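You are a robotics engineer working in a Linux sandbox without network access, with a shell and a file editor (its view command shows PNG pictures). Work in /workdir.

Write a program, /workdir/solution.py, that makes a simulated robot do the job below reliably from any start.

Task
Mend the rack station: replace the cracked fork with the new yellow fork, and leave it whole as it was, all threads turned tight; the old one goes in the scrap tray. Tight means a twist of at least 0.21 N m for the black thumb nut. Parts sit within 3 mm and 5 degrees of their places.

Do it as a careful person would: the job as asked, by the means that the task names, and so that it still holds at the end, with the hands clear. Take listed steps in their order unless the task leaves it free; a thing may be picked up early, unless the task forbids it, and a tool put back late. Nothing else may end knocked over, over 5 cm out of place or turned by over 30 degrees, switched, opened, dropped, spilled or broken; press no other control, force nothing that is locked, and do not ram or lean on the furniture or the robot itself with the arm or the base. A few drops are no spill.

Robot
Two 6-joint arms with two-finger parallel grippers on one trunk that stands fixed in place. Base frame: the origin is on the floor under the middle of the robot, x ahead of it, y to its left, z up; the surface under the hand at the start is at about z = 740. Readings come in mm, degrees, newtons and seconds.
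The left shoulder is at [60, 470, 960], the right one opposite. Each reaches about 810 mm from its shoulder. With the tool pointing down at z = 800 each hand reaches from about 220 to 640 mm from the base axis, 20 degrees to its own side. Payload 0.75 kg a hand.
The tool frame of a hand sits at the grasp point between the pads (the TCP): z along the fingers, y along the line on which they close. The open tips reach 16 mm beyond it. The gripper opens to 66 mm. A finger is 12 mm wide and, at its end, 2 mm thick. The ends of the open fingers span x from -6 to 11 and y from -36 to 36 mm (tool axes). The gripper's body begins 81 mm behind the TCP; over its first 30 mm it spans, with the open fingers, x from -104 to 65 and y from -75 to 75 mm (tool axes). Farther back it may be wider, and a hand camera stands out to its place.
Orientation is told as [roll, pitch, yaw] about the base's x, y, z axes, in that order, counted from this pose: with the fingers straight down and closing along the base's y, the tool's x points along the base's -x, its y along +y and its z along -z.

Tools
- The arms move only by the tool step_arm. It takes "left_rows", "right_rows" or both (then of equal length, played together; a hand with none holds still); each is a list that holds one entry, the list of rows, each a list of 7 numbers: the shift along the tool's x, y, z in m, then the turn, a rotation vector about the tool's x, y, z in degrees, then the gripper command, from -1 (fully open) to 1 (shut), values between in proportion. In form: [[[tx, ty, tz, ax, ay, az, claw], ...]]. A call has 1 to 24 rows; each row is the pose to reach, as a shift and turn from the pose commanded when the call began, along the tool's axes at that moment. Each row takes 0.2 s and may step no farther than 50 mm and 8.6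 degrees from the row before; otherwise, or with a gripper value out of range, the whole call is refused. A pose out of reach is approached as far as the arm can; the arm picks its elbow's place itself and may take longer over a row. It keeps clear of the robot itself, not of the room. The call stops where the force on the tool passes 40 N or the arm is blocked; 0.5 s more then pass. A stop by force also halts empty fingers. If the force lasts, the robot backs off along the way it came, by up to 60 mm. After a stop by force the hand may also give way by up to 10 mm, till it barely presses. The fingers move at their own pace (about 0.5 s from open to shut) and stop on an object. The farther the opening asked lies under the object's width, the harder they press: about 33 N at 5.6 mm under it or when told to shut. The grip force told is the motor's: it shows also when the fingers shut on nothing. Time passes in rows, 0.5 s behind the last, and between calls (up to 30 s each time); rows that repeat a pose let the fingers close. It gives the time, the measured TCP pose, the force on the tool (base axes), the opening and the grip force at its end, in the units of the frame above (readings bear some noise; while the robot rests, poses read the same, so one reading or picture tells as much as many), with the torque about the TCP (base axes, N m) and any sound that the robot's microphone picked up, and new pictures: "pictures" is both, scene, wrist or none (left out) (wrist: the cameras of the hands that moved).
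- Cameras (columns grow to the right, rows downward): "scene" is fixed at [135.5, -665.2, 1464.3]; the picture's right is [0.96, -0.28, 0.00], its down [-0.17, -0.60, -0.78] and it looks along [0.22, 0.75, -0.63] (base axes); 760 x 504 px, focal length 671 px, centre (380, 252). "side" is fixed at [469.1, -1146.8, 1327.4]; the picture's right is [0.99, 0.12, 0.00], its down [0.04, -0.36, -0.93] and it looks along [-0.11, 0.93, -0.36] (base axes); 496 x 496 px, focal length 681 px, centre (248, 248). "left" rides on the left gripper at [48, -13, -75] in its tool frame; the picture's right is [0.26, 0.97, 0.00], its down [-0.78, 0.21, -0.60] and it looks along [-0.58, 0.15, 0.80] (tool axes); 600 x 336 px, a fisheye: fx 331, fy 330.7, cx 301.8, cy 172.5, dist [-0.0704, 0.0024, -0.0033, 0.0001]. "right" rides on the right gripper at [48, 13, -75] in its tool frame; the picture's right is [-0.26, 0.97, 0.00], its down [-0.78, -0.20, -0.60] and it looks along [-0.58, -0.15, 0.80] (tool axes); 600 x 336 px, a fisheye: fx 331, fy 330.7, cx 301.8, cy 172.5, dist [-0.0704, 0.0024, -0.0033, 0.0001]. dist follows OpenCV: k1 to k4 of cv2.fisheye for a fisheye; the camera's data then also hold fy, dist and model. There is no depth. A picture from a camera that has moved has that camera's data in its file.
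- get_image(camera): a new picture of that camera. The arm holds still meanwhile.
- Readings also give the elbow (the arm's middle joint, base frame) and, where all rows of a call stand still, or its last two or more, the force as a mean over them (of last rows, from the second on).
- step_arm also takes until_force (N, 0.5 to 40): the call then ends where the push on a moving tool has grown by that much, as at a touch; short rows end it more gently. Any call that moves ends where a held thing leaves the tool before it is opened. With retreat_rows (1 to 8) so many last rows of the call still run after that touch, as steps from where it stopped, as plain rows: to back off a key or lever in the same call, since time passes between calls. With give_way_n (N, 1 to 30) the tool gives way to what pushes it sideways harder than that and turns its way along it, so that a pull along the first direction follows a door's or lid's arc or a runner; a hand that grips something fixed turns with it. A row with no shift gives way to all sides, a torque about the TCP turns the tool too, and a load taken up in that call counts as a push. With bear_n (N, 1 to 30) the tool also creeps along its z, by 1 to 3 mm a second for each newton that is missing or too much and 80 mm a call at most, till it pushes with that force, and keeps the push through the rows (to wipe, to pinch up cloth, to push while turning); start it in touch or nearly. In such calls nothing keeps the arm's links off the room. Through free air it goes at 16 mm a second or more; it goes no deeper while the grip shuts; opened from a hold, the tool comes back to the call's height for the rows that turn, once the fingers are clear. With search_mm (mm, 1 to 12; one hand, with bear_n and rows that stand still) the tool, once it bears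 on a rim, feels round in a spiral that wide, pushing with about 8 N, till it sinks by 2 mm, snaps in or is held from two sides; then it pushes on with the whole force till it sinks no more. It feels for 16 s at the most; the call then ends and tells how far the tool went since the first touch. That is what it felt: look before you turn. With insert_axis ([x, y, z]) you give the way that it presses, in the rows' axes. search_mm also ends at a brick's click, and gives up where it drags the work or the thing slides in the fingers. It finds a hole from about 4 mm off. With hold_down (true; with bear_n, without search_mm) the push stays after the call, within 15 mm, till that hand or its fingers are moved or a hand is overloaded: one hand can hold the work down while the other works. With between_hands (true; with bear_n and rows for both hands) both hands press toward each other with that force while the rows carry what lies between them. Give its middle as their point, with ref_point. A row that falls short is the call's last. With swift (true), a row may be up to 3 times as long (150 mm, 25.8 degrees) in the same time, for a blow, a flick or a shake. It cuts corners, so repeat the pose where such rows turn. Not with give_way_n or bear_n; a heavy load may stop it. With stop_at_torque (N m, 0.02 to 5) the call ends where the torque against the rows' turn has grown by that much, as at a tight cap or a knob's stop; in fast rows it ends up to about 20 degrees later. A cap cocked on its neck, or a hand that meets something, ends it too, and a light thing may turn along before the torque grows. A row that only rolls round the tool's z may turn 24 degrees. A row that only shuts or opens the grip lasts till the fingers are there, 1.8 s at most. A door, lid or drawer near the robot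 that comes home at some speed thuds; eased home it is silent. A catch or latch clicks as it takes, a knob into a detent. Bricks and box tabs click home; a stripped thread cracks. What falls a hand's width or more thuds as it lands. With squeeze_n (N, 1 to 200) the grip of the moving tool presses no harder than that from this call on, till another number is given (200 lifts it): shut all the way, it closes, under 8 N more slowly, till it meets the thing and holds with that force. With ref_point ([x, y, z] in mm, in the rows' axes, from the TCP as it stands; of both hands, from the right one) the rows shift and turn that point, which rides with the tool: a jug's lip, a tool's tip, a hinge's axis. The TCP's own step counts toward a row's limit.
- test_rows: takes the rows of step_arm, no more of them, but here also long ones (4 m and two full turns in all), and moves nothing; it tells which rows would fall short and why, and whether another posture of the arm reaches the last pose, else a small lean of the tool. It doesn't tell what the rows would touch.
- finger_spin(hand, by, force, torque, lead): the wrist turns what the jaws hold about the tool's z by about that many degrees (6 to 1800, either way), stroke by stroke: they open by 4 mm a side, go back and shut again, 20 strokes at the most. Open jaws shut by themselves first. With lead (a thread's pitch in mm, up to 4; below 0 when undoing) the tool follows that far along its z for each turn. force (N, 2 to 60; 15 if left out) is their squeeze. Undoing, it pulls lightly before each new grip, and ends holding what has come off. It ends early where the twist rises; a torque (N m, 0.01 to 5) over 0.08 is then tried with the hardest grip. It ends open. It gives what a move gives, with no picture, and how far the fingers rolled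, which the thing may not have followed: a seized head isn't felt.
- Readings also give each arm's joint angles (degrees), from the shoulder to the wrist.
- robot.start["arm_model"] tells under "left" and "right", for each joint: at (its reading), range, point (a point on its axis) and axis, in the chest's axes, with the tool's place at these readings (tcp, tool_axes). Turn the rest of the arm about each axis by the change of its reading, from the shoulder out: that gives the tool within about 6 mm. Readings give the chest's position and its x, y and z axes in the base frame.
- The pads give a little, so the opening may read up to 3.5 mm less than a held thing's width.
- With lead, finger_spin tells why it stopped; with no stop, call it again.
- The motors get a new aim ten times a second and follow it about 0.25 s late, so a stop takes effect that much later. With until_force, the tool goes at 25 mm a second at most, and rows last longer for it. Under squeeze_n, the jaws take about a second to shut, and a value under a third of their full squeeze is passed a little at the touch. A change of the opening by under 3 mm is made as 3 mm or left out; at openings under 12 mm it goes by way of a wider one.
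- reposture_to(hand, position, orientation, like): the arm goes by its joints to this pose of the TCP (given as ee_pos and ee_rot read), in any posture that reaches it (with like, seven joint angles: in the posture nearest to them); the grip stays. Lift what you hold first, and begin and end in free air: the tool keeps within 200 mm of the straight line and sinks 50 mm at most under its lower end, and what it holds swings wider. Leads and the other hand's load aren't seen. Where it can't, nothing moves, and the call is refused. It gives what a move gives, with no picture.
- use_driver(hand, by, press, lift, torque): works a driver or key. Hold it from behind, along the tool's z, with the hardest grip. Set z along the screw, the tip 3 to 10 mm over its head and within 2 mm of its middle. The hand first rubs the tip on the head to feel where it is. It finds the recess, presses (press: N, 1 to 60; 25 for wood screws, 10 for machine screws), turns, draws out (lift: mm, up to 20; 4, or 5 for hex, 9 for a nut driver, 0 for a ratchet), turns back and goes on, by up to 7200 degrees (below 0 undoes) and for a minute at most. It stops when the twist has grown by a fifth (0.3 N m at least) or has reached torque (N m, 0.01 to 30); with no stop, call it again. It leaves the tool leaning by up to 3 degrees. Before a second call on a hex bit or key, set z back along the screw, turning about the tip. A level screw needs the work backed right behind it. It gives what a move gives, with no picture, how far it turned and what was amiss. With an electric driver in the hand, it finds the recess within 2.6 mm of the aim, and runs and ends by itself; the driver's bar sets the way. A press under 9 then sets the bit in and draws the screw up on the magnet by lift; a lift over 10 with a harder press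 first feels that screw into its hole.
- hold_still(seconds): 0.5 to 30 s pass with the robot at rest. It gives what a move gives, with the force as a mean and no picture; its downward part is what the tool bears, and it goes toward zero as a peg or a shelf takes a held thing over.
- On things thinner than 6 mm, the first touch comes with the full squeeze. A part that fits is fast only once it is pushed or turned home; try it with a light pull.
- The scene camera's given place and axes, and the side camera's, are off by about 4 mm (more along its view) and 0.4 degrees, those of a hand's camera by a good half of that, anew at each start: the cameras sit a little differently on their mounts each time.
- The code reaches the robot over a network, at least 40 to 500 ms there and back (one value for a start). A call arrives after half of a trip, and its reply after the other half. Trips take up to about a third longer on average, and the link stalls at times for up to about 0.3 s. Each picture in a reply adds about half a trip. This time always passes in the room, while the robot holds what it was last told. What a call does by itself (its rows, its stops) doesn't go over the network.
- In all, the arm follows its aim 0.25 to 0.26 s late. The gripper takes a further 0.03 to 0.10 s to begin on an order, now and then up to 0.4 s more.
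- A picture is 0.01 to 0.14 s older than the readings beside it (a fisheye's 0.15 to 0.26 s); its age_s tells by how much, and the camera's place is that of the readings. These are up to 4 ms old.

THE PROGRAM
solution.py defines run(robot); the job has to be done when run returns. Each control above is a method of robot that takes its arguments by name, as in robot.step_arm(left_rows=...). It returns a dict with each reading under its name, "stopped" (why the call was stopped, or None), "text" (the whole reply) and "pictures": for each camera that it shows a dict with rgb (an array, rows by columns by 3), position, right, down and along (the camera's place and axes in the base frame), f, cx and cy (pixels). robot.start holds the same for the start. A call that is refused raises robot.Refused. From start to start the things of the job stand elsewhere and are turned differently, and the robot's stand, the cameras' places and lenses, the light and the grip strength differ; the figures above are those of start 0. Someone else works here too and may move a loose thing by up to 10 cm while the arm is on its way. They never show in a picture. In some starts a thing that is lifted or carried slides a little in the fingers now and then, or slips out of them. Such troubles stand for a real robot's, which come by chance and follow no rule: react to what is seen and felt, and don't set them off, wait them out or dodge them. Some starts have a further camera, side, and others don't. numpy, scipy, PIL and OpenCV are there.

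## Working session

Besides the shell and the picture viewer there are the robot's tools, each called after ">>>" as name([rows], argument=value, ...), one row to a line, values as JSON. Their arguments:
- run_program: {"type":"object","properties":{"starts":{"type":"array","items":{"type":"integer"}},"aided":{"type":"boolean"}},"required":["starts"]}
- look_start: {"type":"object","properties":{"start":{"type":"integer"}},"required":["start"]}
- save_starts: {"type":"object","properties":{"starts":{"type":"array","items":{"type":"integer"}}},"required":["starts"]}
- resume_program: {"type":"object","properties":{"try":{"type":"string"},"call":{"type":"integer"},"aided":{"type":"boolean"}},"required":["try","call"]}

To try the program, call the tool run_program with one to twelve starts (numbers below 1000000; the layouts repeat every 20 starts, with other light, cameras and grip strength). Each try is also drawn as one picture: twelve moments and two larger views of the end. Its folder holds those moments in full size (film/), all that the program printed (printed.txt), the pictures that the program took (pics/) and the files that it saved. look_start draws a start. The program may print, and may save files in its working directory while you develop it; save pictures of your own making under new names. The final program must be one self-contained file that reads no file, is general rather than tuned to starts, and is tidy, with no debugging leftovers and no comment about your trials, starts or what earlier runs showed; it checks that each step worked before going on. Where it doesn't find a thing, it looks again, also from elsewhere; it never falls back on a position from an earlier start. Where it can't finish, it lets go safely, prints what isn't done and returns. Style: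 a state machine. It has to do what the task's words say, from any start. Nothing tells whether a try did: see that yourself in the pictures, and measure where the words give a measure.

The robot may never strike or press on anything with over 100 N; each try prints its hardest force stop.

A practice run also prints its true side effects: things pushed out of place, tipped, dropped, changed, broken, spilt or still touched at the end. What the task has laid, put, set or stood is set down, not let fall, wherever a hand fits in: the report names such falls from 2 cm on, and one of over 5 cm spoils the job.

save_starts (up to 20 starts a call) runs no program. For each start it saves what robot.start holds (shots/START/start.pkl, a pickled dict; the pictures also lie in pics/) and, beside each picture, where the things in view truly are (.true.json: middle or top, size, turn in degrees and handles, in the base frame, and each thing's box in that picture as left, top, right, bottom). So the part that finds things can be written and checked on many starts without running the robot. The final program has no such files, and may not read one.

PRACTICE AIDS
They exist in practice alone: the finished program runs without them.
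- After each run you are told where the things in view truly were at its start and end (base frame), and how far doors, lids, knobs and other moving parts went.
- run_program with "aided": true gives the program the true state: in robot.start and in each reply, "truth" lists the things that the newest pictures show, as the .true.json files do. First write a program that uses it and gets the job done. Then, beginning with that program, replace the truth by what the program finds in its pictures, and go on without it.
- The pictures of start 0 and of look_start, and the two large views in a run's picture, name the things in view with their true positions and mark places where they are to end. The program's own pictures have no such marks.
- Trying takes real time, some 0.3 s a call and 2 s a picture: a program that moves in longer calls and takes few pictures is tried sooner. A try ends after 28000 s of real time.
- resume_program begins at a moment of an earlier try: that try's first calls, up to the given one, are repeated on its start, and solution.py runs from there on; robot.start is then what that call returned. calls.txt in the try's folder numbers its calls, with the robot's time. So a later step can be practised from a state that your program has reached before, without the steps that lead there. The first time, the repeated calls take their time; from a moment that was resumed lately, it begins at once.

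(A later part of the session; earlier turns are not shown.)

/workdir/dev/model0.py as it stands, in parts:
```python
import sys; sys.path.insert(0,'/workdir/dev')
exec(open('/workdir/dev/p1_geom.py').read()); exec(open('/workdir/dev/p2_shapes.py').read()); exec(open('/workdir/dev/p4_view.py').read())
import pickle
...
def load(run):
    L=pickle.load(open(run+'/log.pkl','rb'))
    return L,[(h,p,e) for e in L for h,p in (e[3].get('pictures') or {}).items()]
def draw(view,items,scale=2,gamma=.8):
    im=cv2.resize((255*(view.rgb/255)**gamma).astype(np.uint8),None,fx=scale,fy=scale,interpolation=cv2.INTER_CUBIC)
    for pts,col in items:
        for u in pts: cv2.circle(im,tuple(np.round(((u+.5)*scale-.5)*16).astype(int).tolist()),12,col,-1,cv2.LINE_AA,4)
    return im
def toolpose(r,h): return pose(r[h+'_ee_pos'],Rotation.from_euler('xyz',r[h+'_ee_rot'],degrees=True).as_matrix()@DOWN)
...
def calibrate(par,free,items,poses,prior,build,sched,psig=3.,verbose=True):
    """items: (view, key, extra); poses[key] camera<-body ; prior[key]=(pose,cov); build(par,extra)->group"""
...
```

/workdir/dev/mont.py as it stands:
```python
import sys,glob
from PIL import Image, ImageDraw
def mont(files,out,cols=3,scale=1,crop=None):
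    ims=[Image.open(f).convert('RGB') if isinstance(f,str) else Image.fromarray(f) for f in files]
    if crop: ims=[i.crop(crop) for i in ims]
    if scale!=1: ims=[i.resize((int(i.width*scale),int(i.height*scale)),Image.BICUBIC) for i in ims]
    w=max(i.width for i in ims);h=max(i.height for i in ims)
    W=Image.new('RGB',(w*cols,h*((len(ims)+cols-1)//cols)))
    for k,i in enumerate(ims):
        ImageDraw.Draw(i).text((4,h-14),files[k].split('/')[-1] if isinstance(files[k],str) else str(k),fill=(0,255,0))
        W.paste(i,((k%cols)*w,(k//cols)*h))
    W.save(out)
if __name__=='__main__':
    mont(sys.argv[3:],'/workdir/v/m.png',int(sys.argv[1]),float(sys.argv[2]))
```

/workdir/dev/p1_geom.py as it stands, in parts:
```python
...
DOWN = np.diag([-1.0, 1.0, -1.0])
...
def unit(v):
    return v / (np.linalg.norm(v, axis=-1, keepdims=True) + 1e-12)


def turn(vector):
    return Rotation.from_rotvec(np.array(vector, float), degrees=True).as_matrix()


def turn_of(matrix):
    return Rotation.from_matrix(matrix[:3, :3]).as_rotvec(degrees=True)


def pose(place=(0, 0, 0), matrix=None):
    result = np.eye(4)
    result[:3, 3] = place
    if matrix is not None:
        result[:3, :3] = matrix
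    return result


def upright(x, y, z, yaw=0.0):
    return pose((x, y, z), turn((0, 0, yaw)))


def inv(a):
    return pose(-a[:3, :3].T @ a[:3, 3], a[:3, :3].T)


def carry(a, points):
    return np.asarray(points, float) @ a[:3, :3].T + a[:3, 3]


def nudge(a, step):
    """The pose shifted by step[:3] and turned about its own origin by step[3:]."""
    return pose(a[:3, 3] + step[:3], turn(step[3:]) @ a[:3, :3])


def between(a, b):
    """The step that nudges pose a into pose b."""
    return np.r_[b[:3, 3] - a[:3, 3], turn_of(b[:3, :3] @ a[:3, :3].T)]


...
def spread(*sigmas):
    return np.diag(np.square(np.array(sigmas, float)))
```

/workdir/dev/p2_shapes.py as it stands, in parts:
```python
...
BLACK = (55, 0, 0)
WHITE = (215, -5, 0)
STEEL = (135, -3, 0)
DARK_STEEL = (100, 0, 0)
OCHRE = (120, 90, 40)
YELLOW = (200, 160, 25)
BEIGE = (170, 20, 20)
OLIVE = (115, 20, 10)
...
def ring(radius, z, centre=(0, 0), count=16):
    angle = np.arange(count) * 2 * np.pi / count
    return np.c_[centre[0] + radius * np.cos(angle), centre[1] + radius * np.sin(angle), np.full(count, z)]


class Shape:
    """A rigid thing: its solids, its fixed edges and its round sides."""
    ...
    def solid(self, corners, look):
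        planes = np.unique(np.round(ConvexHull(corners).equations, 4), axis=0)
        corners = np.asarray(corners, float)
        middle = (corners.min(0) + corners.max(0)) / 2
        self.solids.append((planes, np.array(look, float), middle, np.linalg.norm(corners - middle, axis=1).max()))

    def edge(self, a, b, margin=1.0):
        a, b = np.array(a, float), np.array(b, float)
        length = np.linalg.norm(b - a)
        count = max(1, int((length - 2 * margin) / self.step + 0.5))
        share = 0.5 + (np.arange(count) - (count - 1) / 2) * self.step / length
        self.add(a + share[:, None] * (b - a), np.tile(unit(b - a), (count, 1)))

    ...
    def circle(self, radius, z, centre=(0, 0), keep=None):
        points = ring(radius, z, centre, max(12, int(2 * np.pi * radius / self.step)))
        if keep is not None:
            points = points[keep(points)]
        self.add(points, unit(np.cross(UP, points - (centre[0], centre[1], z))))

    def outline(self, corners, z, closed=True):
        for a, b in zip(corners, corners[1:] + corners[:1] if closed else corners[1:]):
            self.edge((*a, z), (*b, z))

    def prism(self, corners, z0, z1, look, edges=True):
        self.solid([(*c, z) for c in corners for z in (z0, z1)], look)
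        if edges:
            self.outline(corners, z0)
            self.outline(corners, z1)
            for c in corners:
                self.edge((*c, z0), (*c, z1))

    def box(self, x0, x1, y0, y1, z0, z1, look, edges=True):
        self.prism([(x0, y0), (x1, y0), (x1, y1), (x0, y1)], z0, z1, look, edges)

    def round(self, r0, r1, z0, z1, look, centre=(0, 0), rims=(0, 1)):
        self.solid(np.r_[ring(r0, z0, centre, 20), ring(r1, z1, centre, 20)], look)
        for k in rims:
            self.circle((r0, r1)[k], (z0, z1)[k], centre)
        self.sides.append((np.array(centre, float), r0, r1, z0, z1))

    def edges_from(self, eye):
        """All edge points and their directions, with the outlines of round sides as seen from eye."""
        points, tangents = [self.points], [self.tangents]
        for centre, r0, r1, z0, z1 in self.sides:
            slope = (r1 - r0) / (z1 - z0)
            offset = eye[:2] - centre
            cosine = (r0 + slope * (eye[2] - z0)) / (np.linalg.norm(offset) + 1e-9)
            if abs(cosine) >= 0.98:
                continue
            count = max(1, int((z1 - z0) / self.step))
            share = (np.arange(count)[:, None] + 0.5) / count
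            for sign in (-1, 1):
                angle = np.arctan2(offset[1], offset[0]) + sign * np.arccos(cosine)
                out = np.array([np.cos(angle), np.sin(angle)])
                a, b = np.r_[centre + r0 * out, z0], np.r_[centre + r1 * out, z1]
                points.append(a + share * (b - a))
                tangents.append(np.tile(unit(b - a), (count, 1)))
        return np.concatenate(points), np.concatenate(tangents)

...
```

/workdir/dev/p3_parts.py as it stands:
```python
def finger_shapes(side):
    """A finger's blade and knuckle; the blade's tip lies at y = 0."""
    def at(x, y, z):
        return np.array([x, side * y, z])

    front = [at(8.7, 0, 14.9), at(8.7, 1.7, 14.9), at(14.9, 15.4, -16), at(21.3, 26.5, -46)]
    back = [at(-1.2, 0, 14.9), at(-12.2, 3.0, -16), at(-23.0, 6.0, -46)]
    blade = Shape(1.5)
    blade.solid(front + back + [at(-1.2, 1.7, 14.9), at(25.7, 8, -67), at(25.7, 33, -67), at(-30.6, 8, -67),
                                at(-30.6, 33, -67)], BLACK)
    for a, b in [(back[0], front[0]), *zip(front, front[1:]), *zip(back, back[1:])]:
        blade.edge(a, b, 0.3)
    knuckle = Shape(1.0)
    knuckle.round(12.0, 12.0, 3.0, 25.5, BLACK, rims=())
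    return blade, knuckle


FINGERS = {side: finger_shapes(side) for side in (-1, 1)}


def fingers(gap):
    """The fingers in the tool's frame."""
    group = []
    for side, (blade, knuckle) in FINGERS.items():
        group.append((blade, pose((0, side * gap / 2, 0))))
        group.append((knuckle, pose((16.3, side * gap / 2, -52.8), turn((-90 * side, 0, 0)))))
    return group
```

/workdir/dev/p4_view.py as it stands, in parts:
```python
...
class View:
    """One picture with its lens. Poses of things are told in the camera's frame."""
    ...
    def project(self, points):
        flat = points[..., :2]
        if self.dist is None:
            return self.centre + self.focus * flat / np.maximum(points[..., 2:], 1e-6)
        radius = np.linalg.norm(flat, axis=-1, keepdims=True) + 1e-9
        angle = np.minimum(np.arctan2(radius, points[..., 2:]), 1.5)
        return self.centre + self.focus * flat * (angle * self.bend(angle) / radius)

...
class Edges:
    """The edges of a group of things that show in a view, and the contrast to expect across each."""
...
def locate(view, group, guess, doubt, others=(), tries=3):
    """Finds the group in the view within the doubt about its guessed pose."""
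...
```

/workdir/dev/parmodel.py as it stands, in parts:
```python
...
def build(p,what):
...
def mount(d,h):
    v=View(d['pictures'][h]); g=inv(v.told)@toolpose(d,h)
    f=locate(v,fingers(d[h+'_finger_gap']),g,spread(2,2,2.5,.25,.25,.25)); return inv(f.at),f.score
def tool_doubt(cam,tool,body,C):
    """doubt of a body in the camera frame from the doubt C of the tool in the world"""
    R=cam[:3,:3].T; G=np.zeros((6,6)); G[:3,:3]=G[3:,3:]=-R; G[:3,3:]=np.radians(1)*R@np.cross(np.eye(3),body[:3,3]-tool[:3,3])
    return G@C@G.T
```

View /workdir/v/m.png

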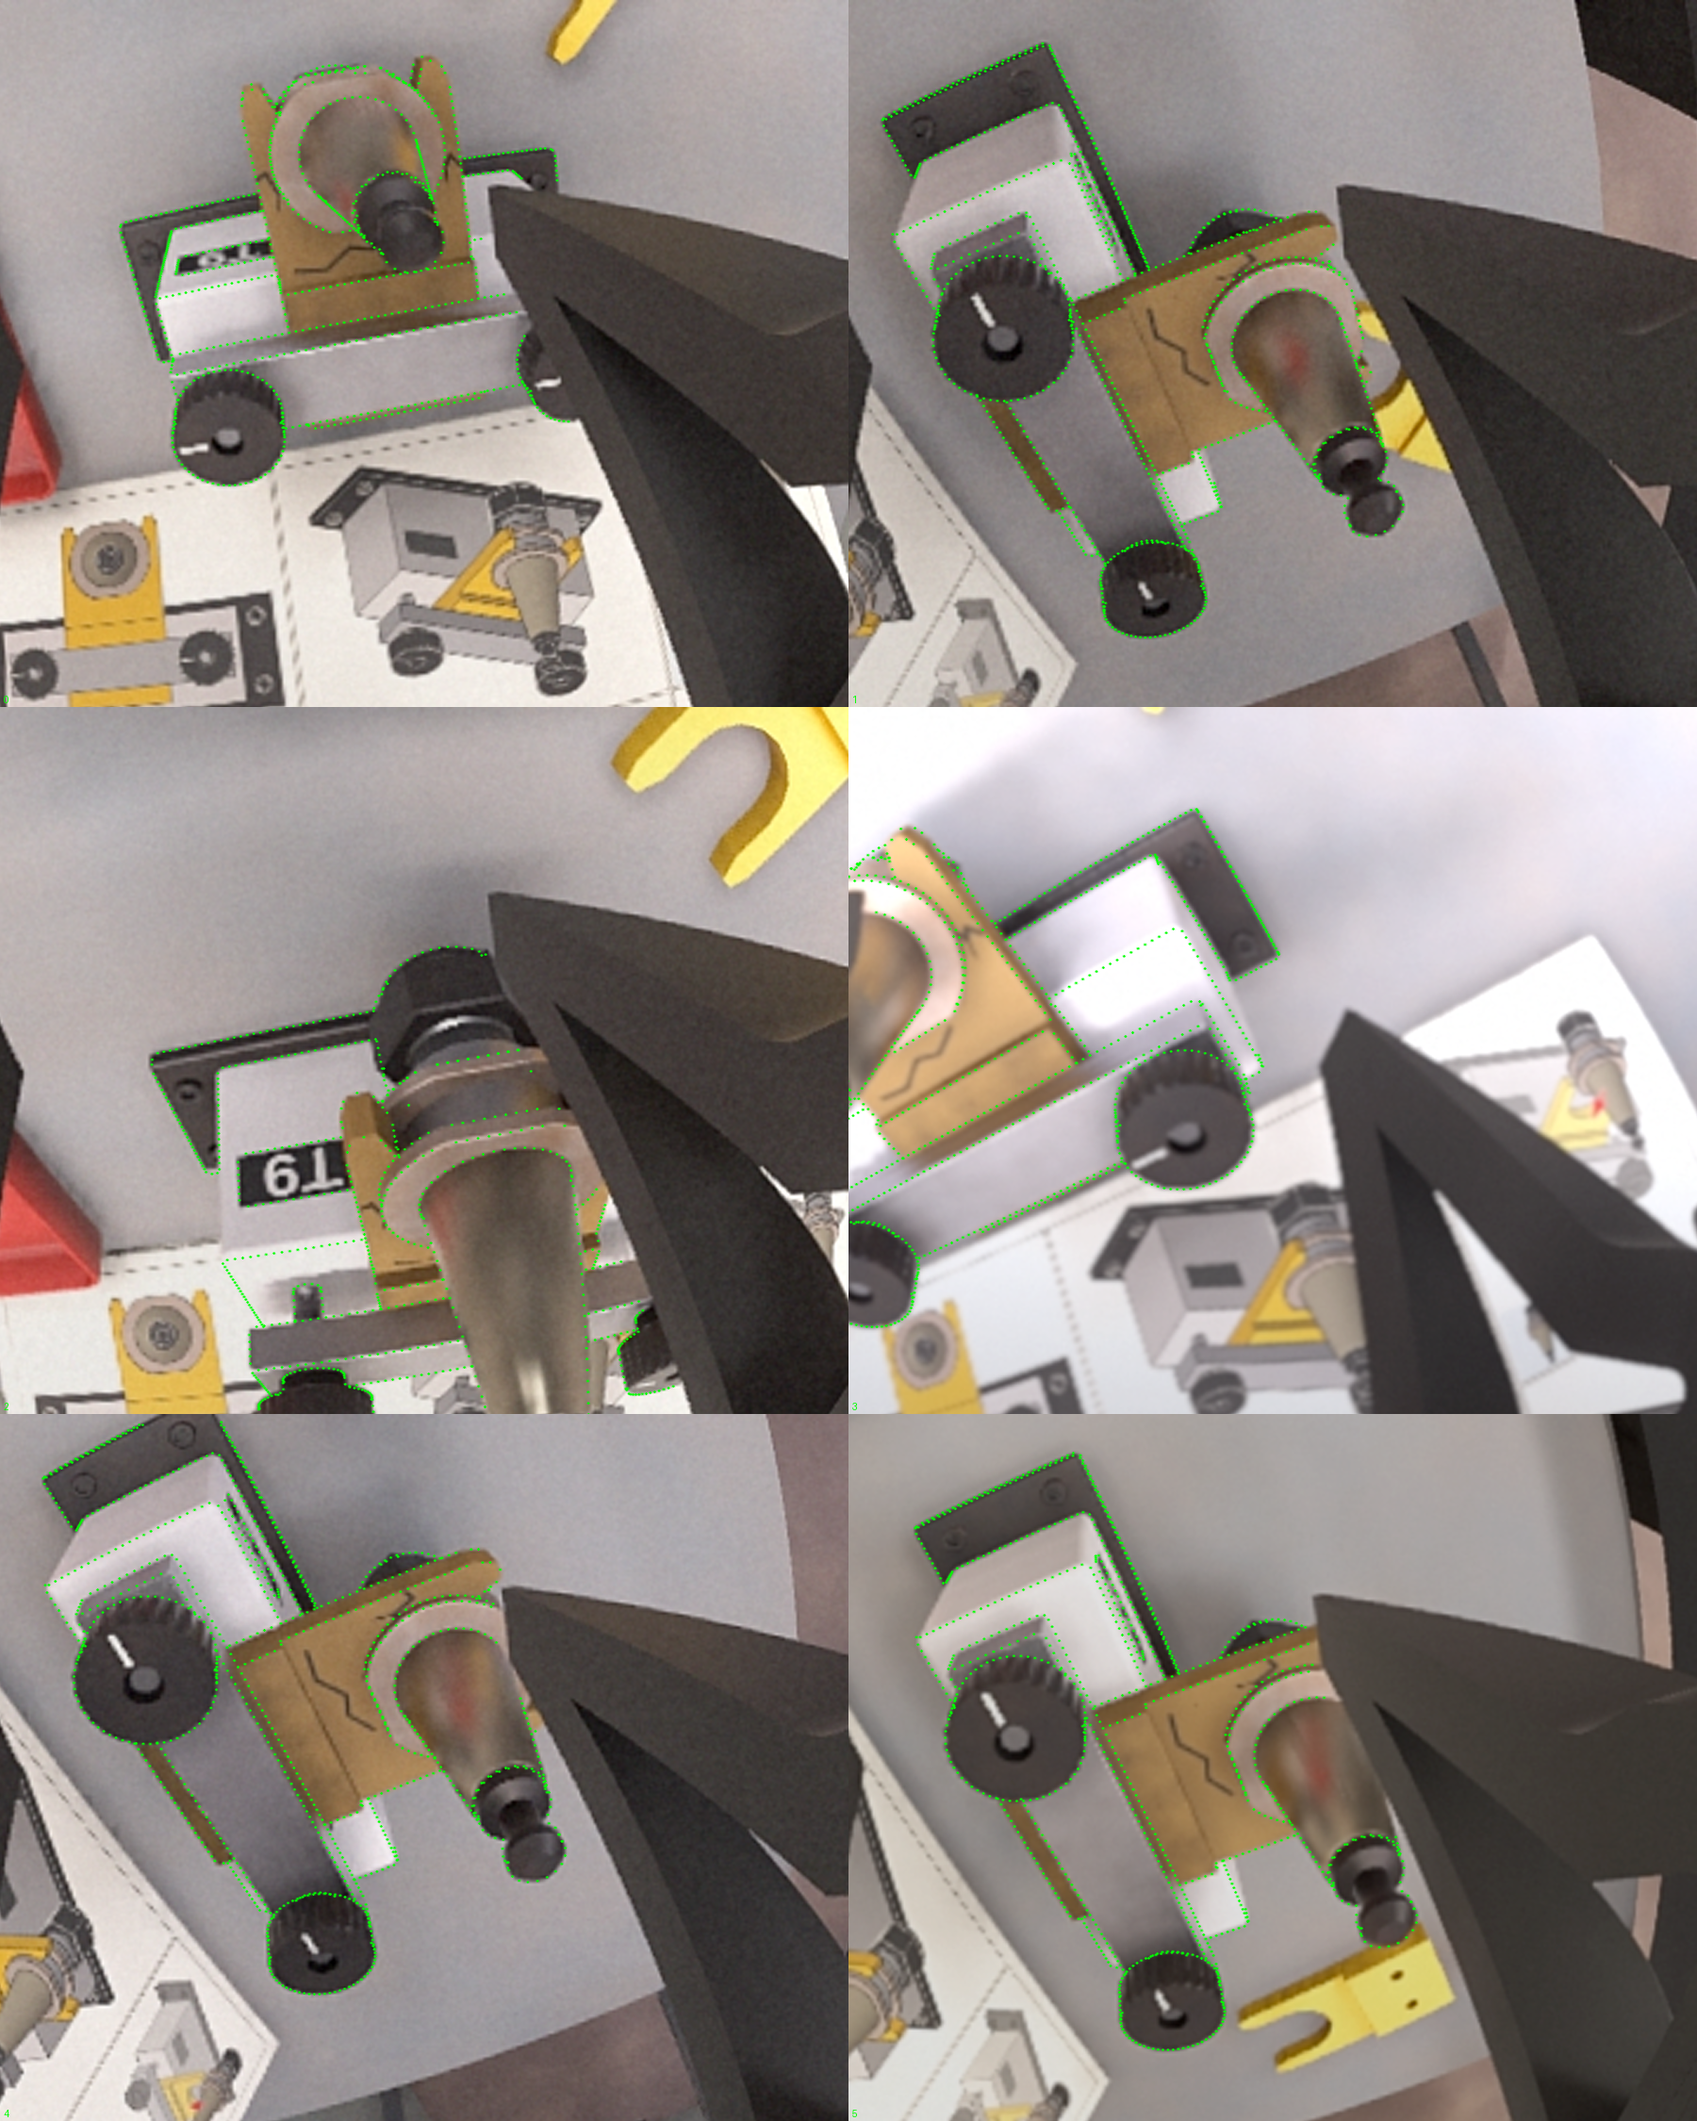

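```bash
cd /workdir
cat > dev/t.py <<'E'
exec(open('/workdir/dev/parmodel.py').read())
par,poses,info=pickle.load(open('dev/cal1.pkl','rb'))
def fk(m,q):
    R=np.eye(3);t=np.zeros(3)
    for a,p,d in zip(m['axis'],m['point'],np.array(q)-m['at']):
        a=np.array(a,float)
        if not a.any(): continue
        Rj=turn(a/np.linalg.norm(a)*d); t=t+R@(np.array(p)-Rj@p); R=R@Rj
    return pose(R@m['tcp']+t+[0,0,960],R@np.array(m['tool_axes']).T)
for s in (0,2,4):
  d=pickle.load(open(f'shots/{s}/start.pkl','rb'))
  for hh in ('right','left'):
    m=d['arm_model'][hh]; D=[(T,S@inv(poses[k])@inv(M),np.array(r[h+'_joint angles'])) for k,(h,T,M,S,r) in info.items() if k[0]==s and h==hh]
    for mode in (0,1):
      def f(x):
        o=np.insert(x[:6],2,0); out=[]
        for T,Tt,q in D:
            P=fk(m,q+o)@inv(fk(m,q))@T@pose(x[9:12])
            P[:3,3]+=x[6:9]
            out.append(between(P,Tt)*[1,1,1,2,2,2])
        return np.r_[np.ravel(out),x[:6]*.05,x[6:9]*(.02 if mode else 100),x[9:12]*.3]
      r=least_squares(f,np.zeros(12)); print(s,hh,r.x,'rms',np.sqrt((r.fun[:-12].reshape(-1,6)**2).mean(0))/[1,1,1,2,2,2])
E
python3 dev/t.py
cat > dev/calfork.py <<'E'
exec(open('/workdir/dev/parmodel.py').read())
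par=pickle.load(open('dev/cal1.pkl','rb'))[0]
items=[];poses={};prior={}
for run,s in (('runs/002_start0',0),('runs/003_start2',2),('runs/003_start4',4)):
    d=pickle.load(open(f'shots/{s}/start.pkl','rb')); M={h:mount(d,h) for h in ('left','right')}
    L,P=load(run)
    for i,(h,p,e) in enumerate(P):
        r=e[3]; t=[t for t in r['truth'] if t['name']=='yellow fork']
        if not t or h+'_ee_pos' not in r: continue
        S=upright(*t[0]['centre'][:2],740,t[0]['yaw']+90)@pose((30,0,-70))
        v=View(p); T=toolpose(r,h); cam=T@M[h][0]
        v.blockers=[(a,inv(M[h][0])@b) for a,b in fingers(r[h+'_finger_gap'])]
        g=inv(cam)@S; C=tool_doubt(cam,T,S,spread(6,6,3,3,3,2))
        f=locate(v,build(par,'y'),g,C)
        if f.score>.4 and f.count>150 and np.linalg.norm(g[:3,3])<330: items.append((v,(s,i),'y')); poses[s,i]=f.at; prior[s,i]=(g,C)
print(len(items))
par=calibrate(par,'sx fz slot tipx tipo tipi ko ki holey holer holex'.split(),items,poses,prior,build,[(6,1.2),(5,1),(4,1),(3,.8),(3,.8),(2.5,.8),(2.5,.8)],psig=2,verbose=False)
ims=[]
items.sort(key=lambda i:np.linalg.norm(poses[i[1]][:3,3]))
for v,k,g in [items[i] for i in (0,1,3,8)]:
    E=Edges(v,build(par,g),poses[k]); u=v.project(carry(poses[k],E.points)); c=np.clip(u.mean(0),(120,90),(480,246)).astype(int)*3
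    ims.append(draw(v,[(u,(0,0,255))],3)[c[1]-270:c[1]+270,c[0]-360:c[0]+360].copy())
mont(ims,'v/m.png',2)
E
python3 dev/calfork.py
```

```text
0 right [-1.85  0.57 -0.67  3.78  2.37 -4.62 -0.   -0.    0.   -1.46 -1.88 -0.39] rms [0.89 0.95 1.87 0.35 0.25 0.16]
0 right [ -0.28   2.98  -2.7    3.92   1.92  -3.12   7.83 -16.81  16.18  -1.37   0.11   3.7 ] rms [0.63 0.56 1.56 0.26 0.22 0.09]
0 left [ 0.16  0.28  0.37 -0.88 -0.32 -1.36  0.   -0.    0.    0.15  0.54 -2.67] rms [1.25 0.41 0.78 0.29 0.32 0.35]
0 left [-0.65 -1.15  1.8  -0.9  -0.15 -2.17 -1.86 -9.85 -2.74  0.66  1.05  0.1 ] rms [0.7  0.36 0.55 0.21 0.33 0.36]
2 right [-0.28 -0.77  0.16  1.76 -0.82  1.06 -0.   -0.   -0.    0.68  0.25  4.12] rms [0.52 0.75 0.71 0.2  0.18 0.07]
2 right [-0.33  0.92 -1.53  1.76 -1.05  1.01 -4.38 -4.21  3.67 -0.6   0.29  0.08] rms [0.27 0.36 0.5  0.07 0.12 0.07]
2 left [ 1.63  0.21  0.03 -3.62 -1.26 -0.3  -0.    0.   -0.    0.22 -0.62  0.71] rms [0.34 0.25 0.28 0.1  0.18 0.09]
2 left [ 0.98  0.24  0.2  -3.62 -1.51 -0.93 -5.06 -3.89  0.48 -0.19 -0.02  0.12] rms [0.24 0.16 0.27 0.1  0.17 0.09]
4 right [-0.31  0.55 -0.45  0.02  0.87 -1.35  0.    0.    0.   -0.85 -0.18 -1.59] rms [0.22 0.33 0.26 0.11 0.17 0.1 ]
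4 right [-0.03  0.17 -0.01  0.03  0.84 -1.08  3.36  0.06  0.47 -0.41 -0.    0.  ] rms [0.22 0.13 0.26 0.11 0.17 0.1 ]
4 left [-1.19  1.07 -0.93  1.11  2.61 -0.62  0.   -0.    0.   -1.31  0.54 -4.04] rms [0.27 0.68 0.31 0.12 0.15 0.08]
4 left [-0.51  0.42 -0.24  1.16  2.63  0.06  7.8   1.1   1.54 -0.37  0.1  -0.03] rms [0.23 0.21 0.34 0.1  0.15 0.08]
10
sx=-23.71(0.36), fz=10.03(0.55), slot=18.48(0.11), tipx=-81.94(0.51), tipo=25.93(0.78), tipi=21.50(0.47), ko=-76.14(1.63), ki=-73.19(1.12), holey=13.91(0.13), holer=3.18(0.09), holex=0.02(0.17)
```

View /workdir/v/m.png

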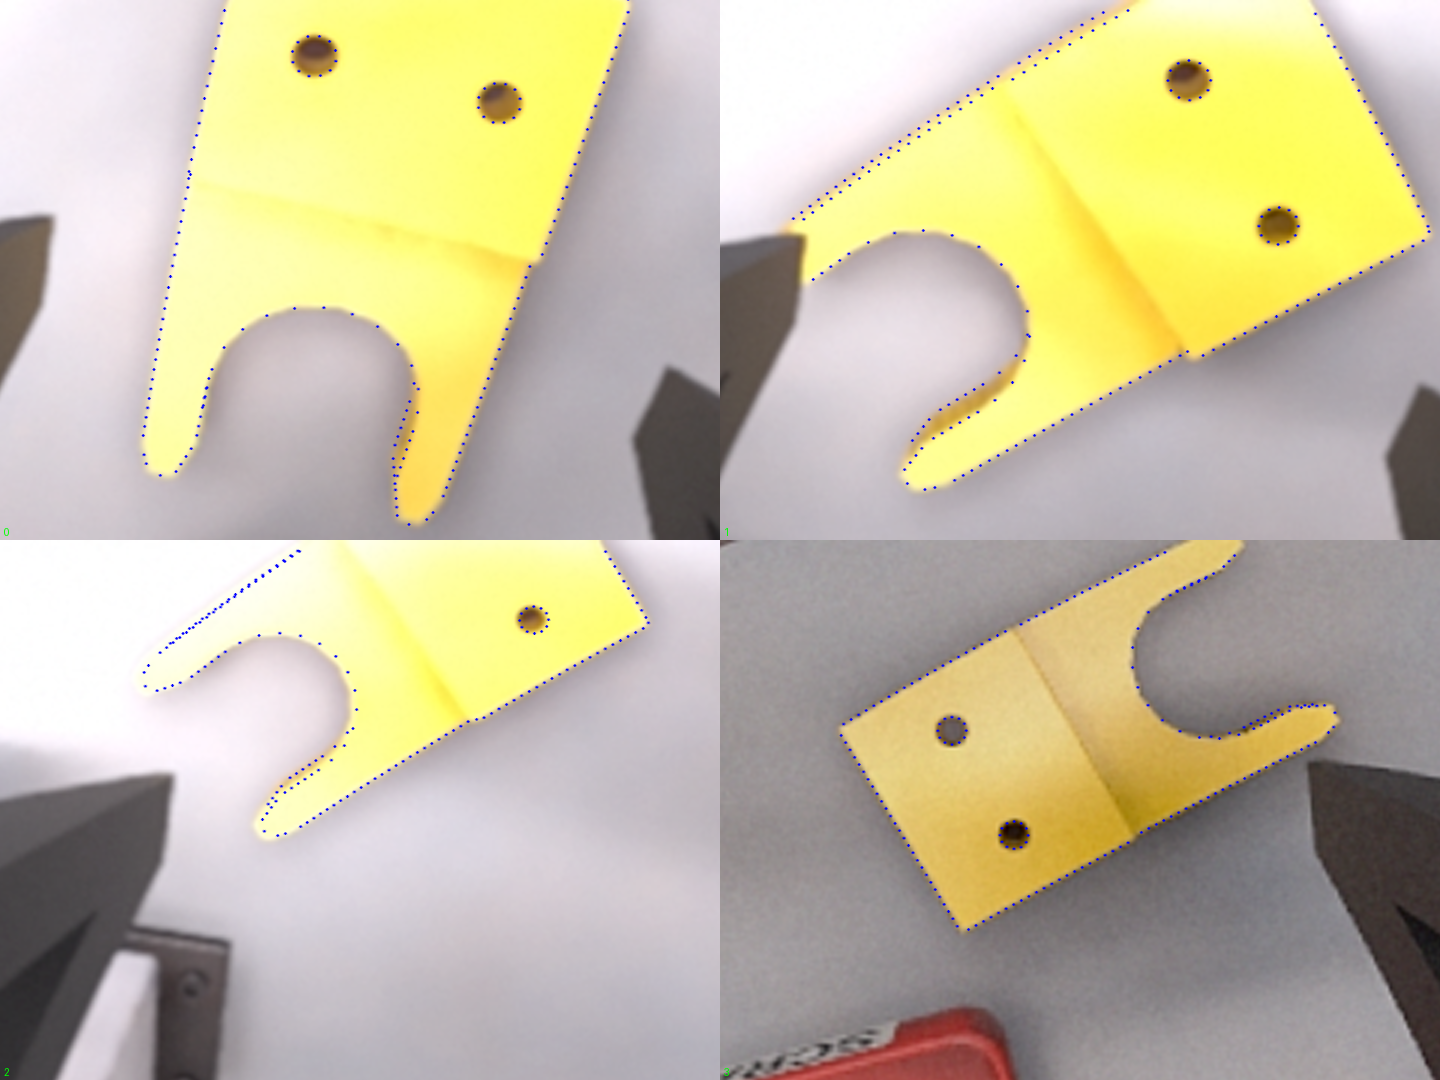

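```bash
cd /workdir; cat >> dev/p3_parts.py <<'E'
# The station's frame: origin on the table under the block's middle, the fork reaching out along -x.
BLOCK_TOP = 70.0
BAR_SEAT = 84.0
NUT_SEAT = 96.0
STUD_TOP = 110.0
PIN_TOP = 80.0
STUD_Y = 48.0
PIN_Y = 14.0
SLOT_X = -60.0
HOLDER_SEAT = 28.0


def base_shape():
    shape = Shape()
    shape.box(-29.8, 29.8, -84.8, 84.8, 0, 6.2, BLACK)
    shape.box(-24.6, 24.6, -65.6, 65.6, 6.2, BLOCK_TOP, WHITE)
    label = [(-24.7, -60.3, 38.7), (-24.7, -25.8, 38.7), (-24.7, -25.8, 55.3), (-24.7, -60.3, 55.3)]
    shape.solid(label + [(x + 0.02, y, z) for x, y, z in label], BLACK)
    for a, b in zip(label, label[1:] + label[:1]):
        shape.edge(a, b)
    for side in (-1, 1):
        shape.round(3.9, 3.9, BLOCK_TOP, STUD_TOP, DARK_STEEL, (0, side * STUD_Y))
        shape.round(3.0, 3.0, BLOCK_TOP, PIN_TOP, DARK_STEEL, (0, side * PIN_Y))
    return shape


def fork_shape(look):
    """Origin on the underside, between the two holes."""
    shape = Shape()
    shape.box(-23.8, 22, -28, 28, 0, 14, look)
    for side in (-1, 1):
        arc = [(SLOT_X + 18.5 * np.cos(a), side * 18.5 * np.sin(a)) for a in np.radians(np.linspace(0, 90, 7))]
        prong = [(-73, side * 18.5), (-82, side * 21.6), (-82, side * 26), (-76.2, side * 28)]
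        for z in (0, 10):
            shape.outline(arc + prong + [(-23.8, side * 28)], z, closed=False)
        shape.prism([arc[-1], *prong, (SLOT_X, side * 28)], 0, 10, look, edges=False)
        for a, b in zip(arc[::2], arc[2::2]):
            shape.prism([a, b, (b[0], side * 28), (-23.8, side * 28), (-23.8, a[1])], 0, 10, look, edges=False)
        shape.spot(3.2, 14, (0, side * PIN_Y), DARK_STEEL)
    return shape


def bar_shape():
    """Origin under the middle; the bar lies along y."""
    shape = Shape()
    shape.box(-12, 12, -62, 62, 0, 12, STEEL)
    return shape


def nut_shape():
    """Origin under the hub."""
    shape = Shape(1.5)
    shape.round(8.05, 8.05, 0, 7.1, BLACK, rims=(0,))
    shape.round(14.7, 14.7, 7.1, 19, BLACK)
    return shape


def holder_shape():
    """Origin under the nose; the flanges' flats face along x."""
    shape = Shape()
    for z0, z1 in ((35, 38.5), (52, 55.8)):
        rim = ring(23.3, 0, count=24)
        rim[:, 0] = np.clip(rim[:, 0], -20.9, 20.9)
        shape.solid(np.r_[rim + (0, 0, z0), rim + (0, 0, z1)], BEIGE)
        for z in (z0, z1):
            shape.circle(23.3, z, keep=lambda points: np.abs(points[:, 0]) < 20.5)
            for x in (-20.9, 20.9):
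                shape.edge((x, -10, z), (x, 10, z))
    shape.round(15.4, 15.4, 0, 5.4, BLACK, rims=(0,))
    shape.round(18.2, 18.2, 5.4, 22, BLACK)
    shape.round(14, 14, 22, 35, DARK_STEEL, rims=())
    shape.round(18, 18, 38.5, 52, DARK_STEEL, rims=())
    shape.round(15.8, 8.4, 55.8, 104.8, OLIVE)
    shape.round(8.05, 8.05, 104.8, 108.4, BLACK)
    shape.round(3.5, 3.5, 108.4, 119.5, BLACK, rims=())
    shape.round(6, 6, 119.5, 123.5, BLACK)
    return shape


BASE = base_shape()
OLD_FORK = fork_shape(OCHRE)
NEW_FORK = fork_shape(YELLOW)
BAR = bar_shape()
NUT = nut_shape()
HOLDER = holder_shape()


E
python3 - <<'E'
s=open('/workdir/dev/p2_shapes.py').read()
s=s.replace('''    def edges_from(''','''    def spot(self, radius, z, centre, look):
        """The mouth of a hole in a level face."""
        self.solid(np.r_[ring(radius, z + 0.02, centre), ring(radius, z + 0.04, centre)], look)
        self.circle(radius, z + 0.04, centre)

    def edges_from(''')
open('/workdir/dev/p2_shapes.py','w').write(s)
E
cat > dev/p5_arm.py <<'E'
# --------------------------------------------------------------------------
# The arms
# --------------------------------------------------------------------------

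TOOL_LENGTH = 199.75
WRIST_REACH = 602.0


class Chain:
    """An arm's six joints."""

    def __init__(self, model, chest):
        used = [k for k, axis in enumerate(model["axis"]) if any(axis)]
        self.used = used
        self.rest = np.array(model["at"], float)[used]
        self.limits = np.array(model["range"], float)[used]
        self.axes = unit(np.array(model["axis"], float)[used] @ chest[:3, :3].T)
        self.points = carry(chest, np.array(model["point"], float)[used])
        u, _, v = np.linalg.svd(np.array(model["tool_axes"], float).T)
        self.tool = chest @ pose(model["tcp"], u @ v)
        self.shoulder = self.points[1]

    def forward(self, joints):
        """The tool's pose, and how it is nudged by a degree of each joint."""
        link = np.eye(4)
        axes, points = [], []
        for axis, point, swing in zip(self.axes, self.points, turn(self.axes * (joints - self.rest)[:, None])):
            axes.append(link[:3, :3] @ axis)
            points.append(carry(link, point))
            link = link @ pose(point - swing @ point, swing)
        tool = link @ self.tool
        return tool, np.r_[np.radians(1) * np.cross(axes, tool[:3, 3] - points).T, np.array(axes).T]

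    def solve(self, target, joints):
        joints = np.array(joints, float)
        for _ in range(30):
            tool, jacobian = self.forward(joints)
            miss = between(tool, target)
            if np.abs(miss).max() < 0.003:
                break
            step = np.linalg.solve(jacobian.T @ jacobian + 1e-5 * np.eye(6), jacobian.T @ miss)
            joints += step * min(1, 15 / np.abs(step).max())
            joints[2] = max(joints[2], 14.0)
        return joints

    def stretch(self, tool):
        return np.linalg.norm(tool[:3, 3] - TOOL_LENGTH * tool[:3, 2] - self.shoulder)


class Arm:
    """One arm. Poses given to it are true ones; it allows for its own misreading and its joints' friction."""

    def __init__(self, robot, side):
        self.robot, self.side = robot, side
        start = robot.start
        u, _, v = np.linalg.svd(np.array(start["chest axes"], float).T)
        self.chain = Chain(start["arm_model"][side], pose(start["chest position"], u @ v))
        self.absorb(start)
        self.aim = self.read.copy()
        self.claw = -1.0
        self.sag = np.zeros(6)
        self.play = np.array([0.3, 0.8, 0.6, 0.22, 0.35, 0.3])
        self.mount = None
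        self.bias = np.zeros(18)
        self.bias_doubt = spread(1.5, 1, 1, 2.5, 2.5, 2, 6, 6, 3, 1, 1, 1, *WANDER)
        self.last_seen = self.read.copy()

    def absorb(self, reply):
        value = lambda name: reply[f"{self.side}_{name}"]
        self.read = pose(value("ee_pos"), Rotation.from_euler("xyz", value("ee_rot"), degrees=True).as_matrix() @ DOWN)
        self.joints = self.chain.solve(self.read, np.array(value("joint angles"), float)[self.chain.used])
        self.gap, self.grip = value("finger_gap"), value("finger_force")
        self.force, self.torque = np.array(value("ft_force"), float), np.array(value("torque"), float)
        self.reply = reply

    # What the arm reads against where it is.

    def bias_map(self, joints):
        return np.c_[self.chain.forward(joints)[1], np.eye(6), np.eye(6)]

    @property
    def tool(self):
        return nudge(self.read, self.bias_map(self.joints) @ self.bias)

    def as_read(self, target):
        read, joints = target, self.joints
        for _ in range(3):
            joints = self.chain.solve(read, joints)
            read = nudge(target, -self.bias_map(joints) @ self.bias)
        return read

    def wander(self):
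        """Lets the local part of the misreading fade with the way travelled."""
        step = between(self.last_seen, self.read)
        kept = np.exp(-(1.0 + np.linalg.norm(step[:3]) + np.linalg.norm(step[3:])) / 150)
        fade = np.r_[np.ones(12), np.full(6, kept)]
        self.bias *= fade
        self.bias_doubt = self.bias_doubt * np.outer(fade, fade) + np.diag(np.r_[np.zeros(12), (1 - kept ** 2) * WANDER ** 2])
        self.last_seen = self.read.copy()

    def tool_doubt(self):
        mapping = self.bias_map(self.joints)
        return mapping @ self.bias_doubt @ mapping.T

    def learn(self, tool, doubt):
        """Takes in that the tool is at this pose, which leaves this doubt."""
        mapping = self.bias_map(self.joints)
        before = self.tool_doubt()
        gain = self.bias_doubt @ mapping.T @ np.linalg.inv(before)
        self.bias = self.bias + gain @ (between(self.read, tool) - mapping @ self.bias)
        self.bias_doubt = self.bias_doubt - gain @ (before - doubt) @ gain.T

    # Moving.

    def send(self, aims, **options):
        """Plays commanded poses as rows."""
        rows = []
        for aim in aims:
            step = inv(self.aim) @ aim
            rows.append([*map(float, step[:3, 3] / 1000), *map(float, turn_of(step)), float(self.claw)])
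        reply = self.robot.step_arm(**{f"{self.side}_rows": [rows]}, **options)
        self.aim = aims[-1]
        self.absorb(reply)
        return reply

    def glide(self, target, pace=20.0, least=1, centre=True, **options):
        """Goes straight to the target, each joint led by its friction's play."""
        goal = self.as_read(target)
        step = between(self.read, goal)
        count = max(least, int(np.ceil(max(np.linalg.norm(step[:3]) / pace, np.linalg.norm(step[3:]) / 6))))
        if count > 19:
            self.glide(nudge(self.tool, between(self.tool, target) / 2), pace, least, **options)
            return self.glide(target, pace, least, centre, **options)
        joints, aims = self.joints, []
        begin = self.joints
        for k in range(count):
            before, joints = joints, self.chain.solve(nudge(self.read, step * (k + 1) / count), joints)
            lead = np.clip((joints - before) * count / 0.04, -1, 1)
            aims.append(self.chain.forward(joints + self.sag + lead * self.play)[0])
        aims += [aims[-1]] * 2
        if centre:
            aims.append(self.chain.forward(joints + self.sag)[0])
        reply = self.send(aims, **options)
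        self.trace = (begin, joints, self.joints, lead, self.sag.copy())
        self.sag += np.where(np.abs(lead) > 0.99, joints - self.joints, 0) * 0.7
        return reply


WANDER = np.array([1.0, 1.0, 1.0, 0.4, 0.4, 0.4])


E
cat > dev/rec.py <<'E'
import pickle as _pk, traceback as _tb, sys as _sys
class _Rec:
    def __init__(s,r): s.__dict__['r']=r; s.__dict__['log']=[('start',{},r.start)]
    def __getattr__(s,n):
        a=getattr(s.r,n)
        if n in('start','Refused'): return a
        def f(**k):
            res=a(**k); s.log.append((n,k,res)); return res
        return f
_out=open('out.txt','w')
def say(*a): print(*a,file=_out,flush=True)
np.set_printoptions(precision=2,suppress=True,linewidth=200)
_run=run
def run(robot):
    R=_Rec(robot)
    globals()['REC']=R
    try: _run(R)
    except Exception: say(_tb.format_exc()); print(_tb.format_exc()[-900:])
    finally: _pk.dump(R.log,open('log.pkl','wb'))
E
cat > dev/x1.py <<'E'
def run(robot):
    rng=np.random.default_rng(0); D=[]
    for side,s in (('right',-1),('left',1)):
        a=Arm(robot,side); a.absorb(REC.log[-1][2]); a.aim=a.read.copy()
        for P in ([430,s*100,960],[330,s*150,900]):
            T=pose(P,turn((0,0,-s*50))@DOWN)
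            a.glide(T); D.append((side,a.trace)); say(side,'far',between(T,a.tool))
            for i in range(7):
                d=np.r_[rng.normal(0,1,3)*(1,3,10)[i%3],0,0,0]; G=nudge(T,d)
                for k in range(3):
                    e0=between(a.tool,G)
                    a.glide(G,least=2); D.append((side,a.trace)); b,j,m,l,sg=a.trace
                    say(k,e0[:3],between(G,a.tool)[:3],'dq',j-b,'miss',m-j,'F',a.force)
        a.glide(pose([280,s*280,1050],DOWN))
    _pk.dump(D,open('D.pkl','wb'))
E
cat > dev/mk.sh <<'E'
cd /workdir/dev; cat p1_geom.py p2_shapes.py p3_parts.py p4_view.py p5_arm.py "$@" > ../solution.py
E
sh dev/mk.sh x1.py rec.py
```

```text
(no output)
```

>>> run_program(starts=[2], aided=true)

```text
start 2: the program ran to its end; ended at 159 s after 90 calls; force stops 0; side effects: none; picture: runs/004_start2/film.png
truly, at the start (base frame, mm): yellow fork middle [291.0, -58.0, 747.0], turned -166.0 degrees; clamp bar middle [455.0, 40.0, 830.0], turned -90.0 degrees; empty tool holder middle [395.0, 40.0, 831.0], turned -90.0 degrees; black thumb nut middle [455.0, 88.0, 845.0], turned -90.0 degrees; black thumb nut middle [455.0, -8.0, 845.0], turned -90.0 degrees; cracked fork middle [425.0, 40.0, 817.0], turned -90.0 degrees; fork scrap top [440.0, -160.0, 744.0], turned -90.0 degrees; rack station leaflet middle [638.0, 57.0, 873.0], turned -90.0 degrees; scrap tray middle [440.0, -160.0, 752.0], turned -90.0 degrees; flange disc middle [355.0, -330.0, 744.0], turned -90.0 degrees; long sanding strip middle [460.0, -330.0, 763.0], turned 0.0 degrees
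truly, at the end (base frame, mm): yellow fork middle [291.0, -58.0, 747.0], turned -166.0 degrees; clamp bar middle [455.0, 40.0, 830.0], turned -90.0 degrees; empty tool holder middle [395.0, 40.0, 831.0], turned -90.0 degrees; black thumb nut middle [455.0, 88.0, 845.0], turned -90.0 degrees; black thumb nut middle [455.0, -8.0, 845.0], turned -90.0 degrees; cracked fork middle [425.0, 40.0, 817.0], turned -90.0 degrees; fork scrap top [440.0, -160.0, 744.0], turned -90.0 degrees; flange disc middle [355.0, -330.0, 744.0], turned -90.0 degrees; long sanding strip middle [460.0, -330.0, 763.0], turned 0.0 degrees; flange disc middle [355.0, -420.0, 744.0], turned -90.0 degrees; long sanding strip middle [460.0, -368.0, 763.0], turned 0.0 degrees; long sanding strip middle [460.0, -406.0, 763.0], turned 0.0 degrees; scrap tray middle [440.0, -160.0, 752.0], turned -90.0 degrees; long sanding strip middle [460.0, -444.0, 763.0], turned 0.0 degrees; slotted hub middle [345.0, -510.0, 758.0], turned -90.0 degrees; long strip rack middle [460.0, -425.0, 747.0], turned -90.0 degrees
```

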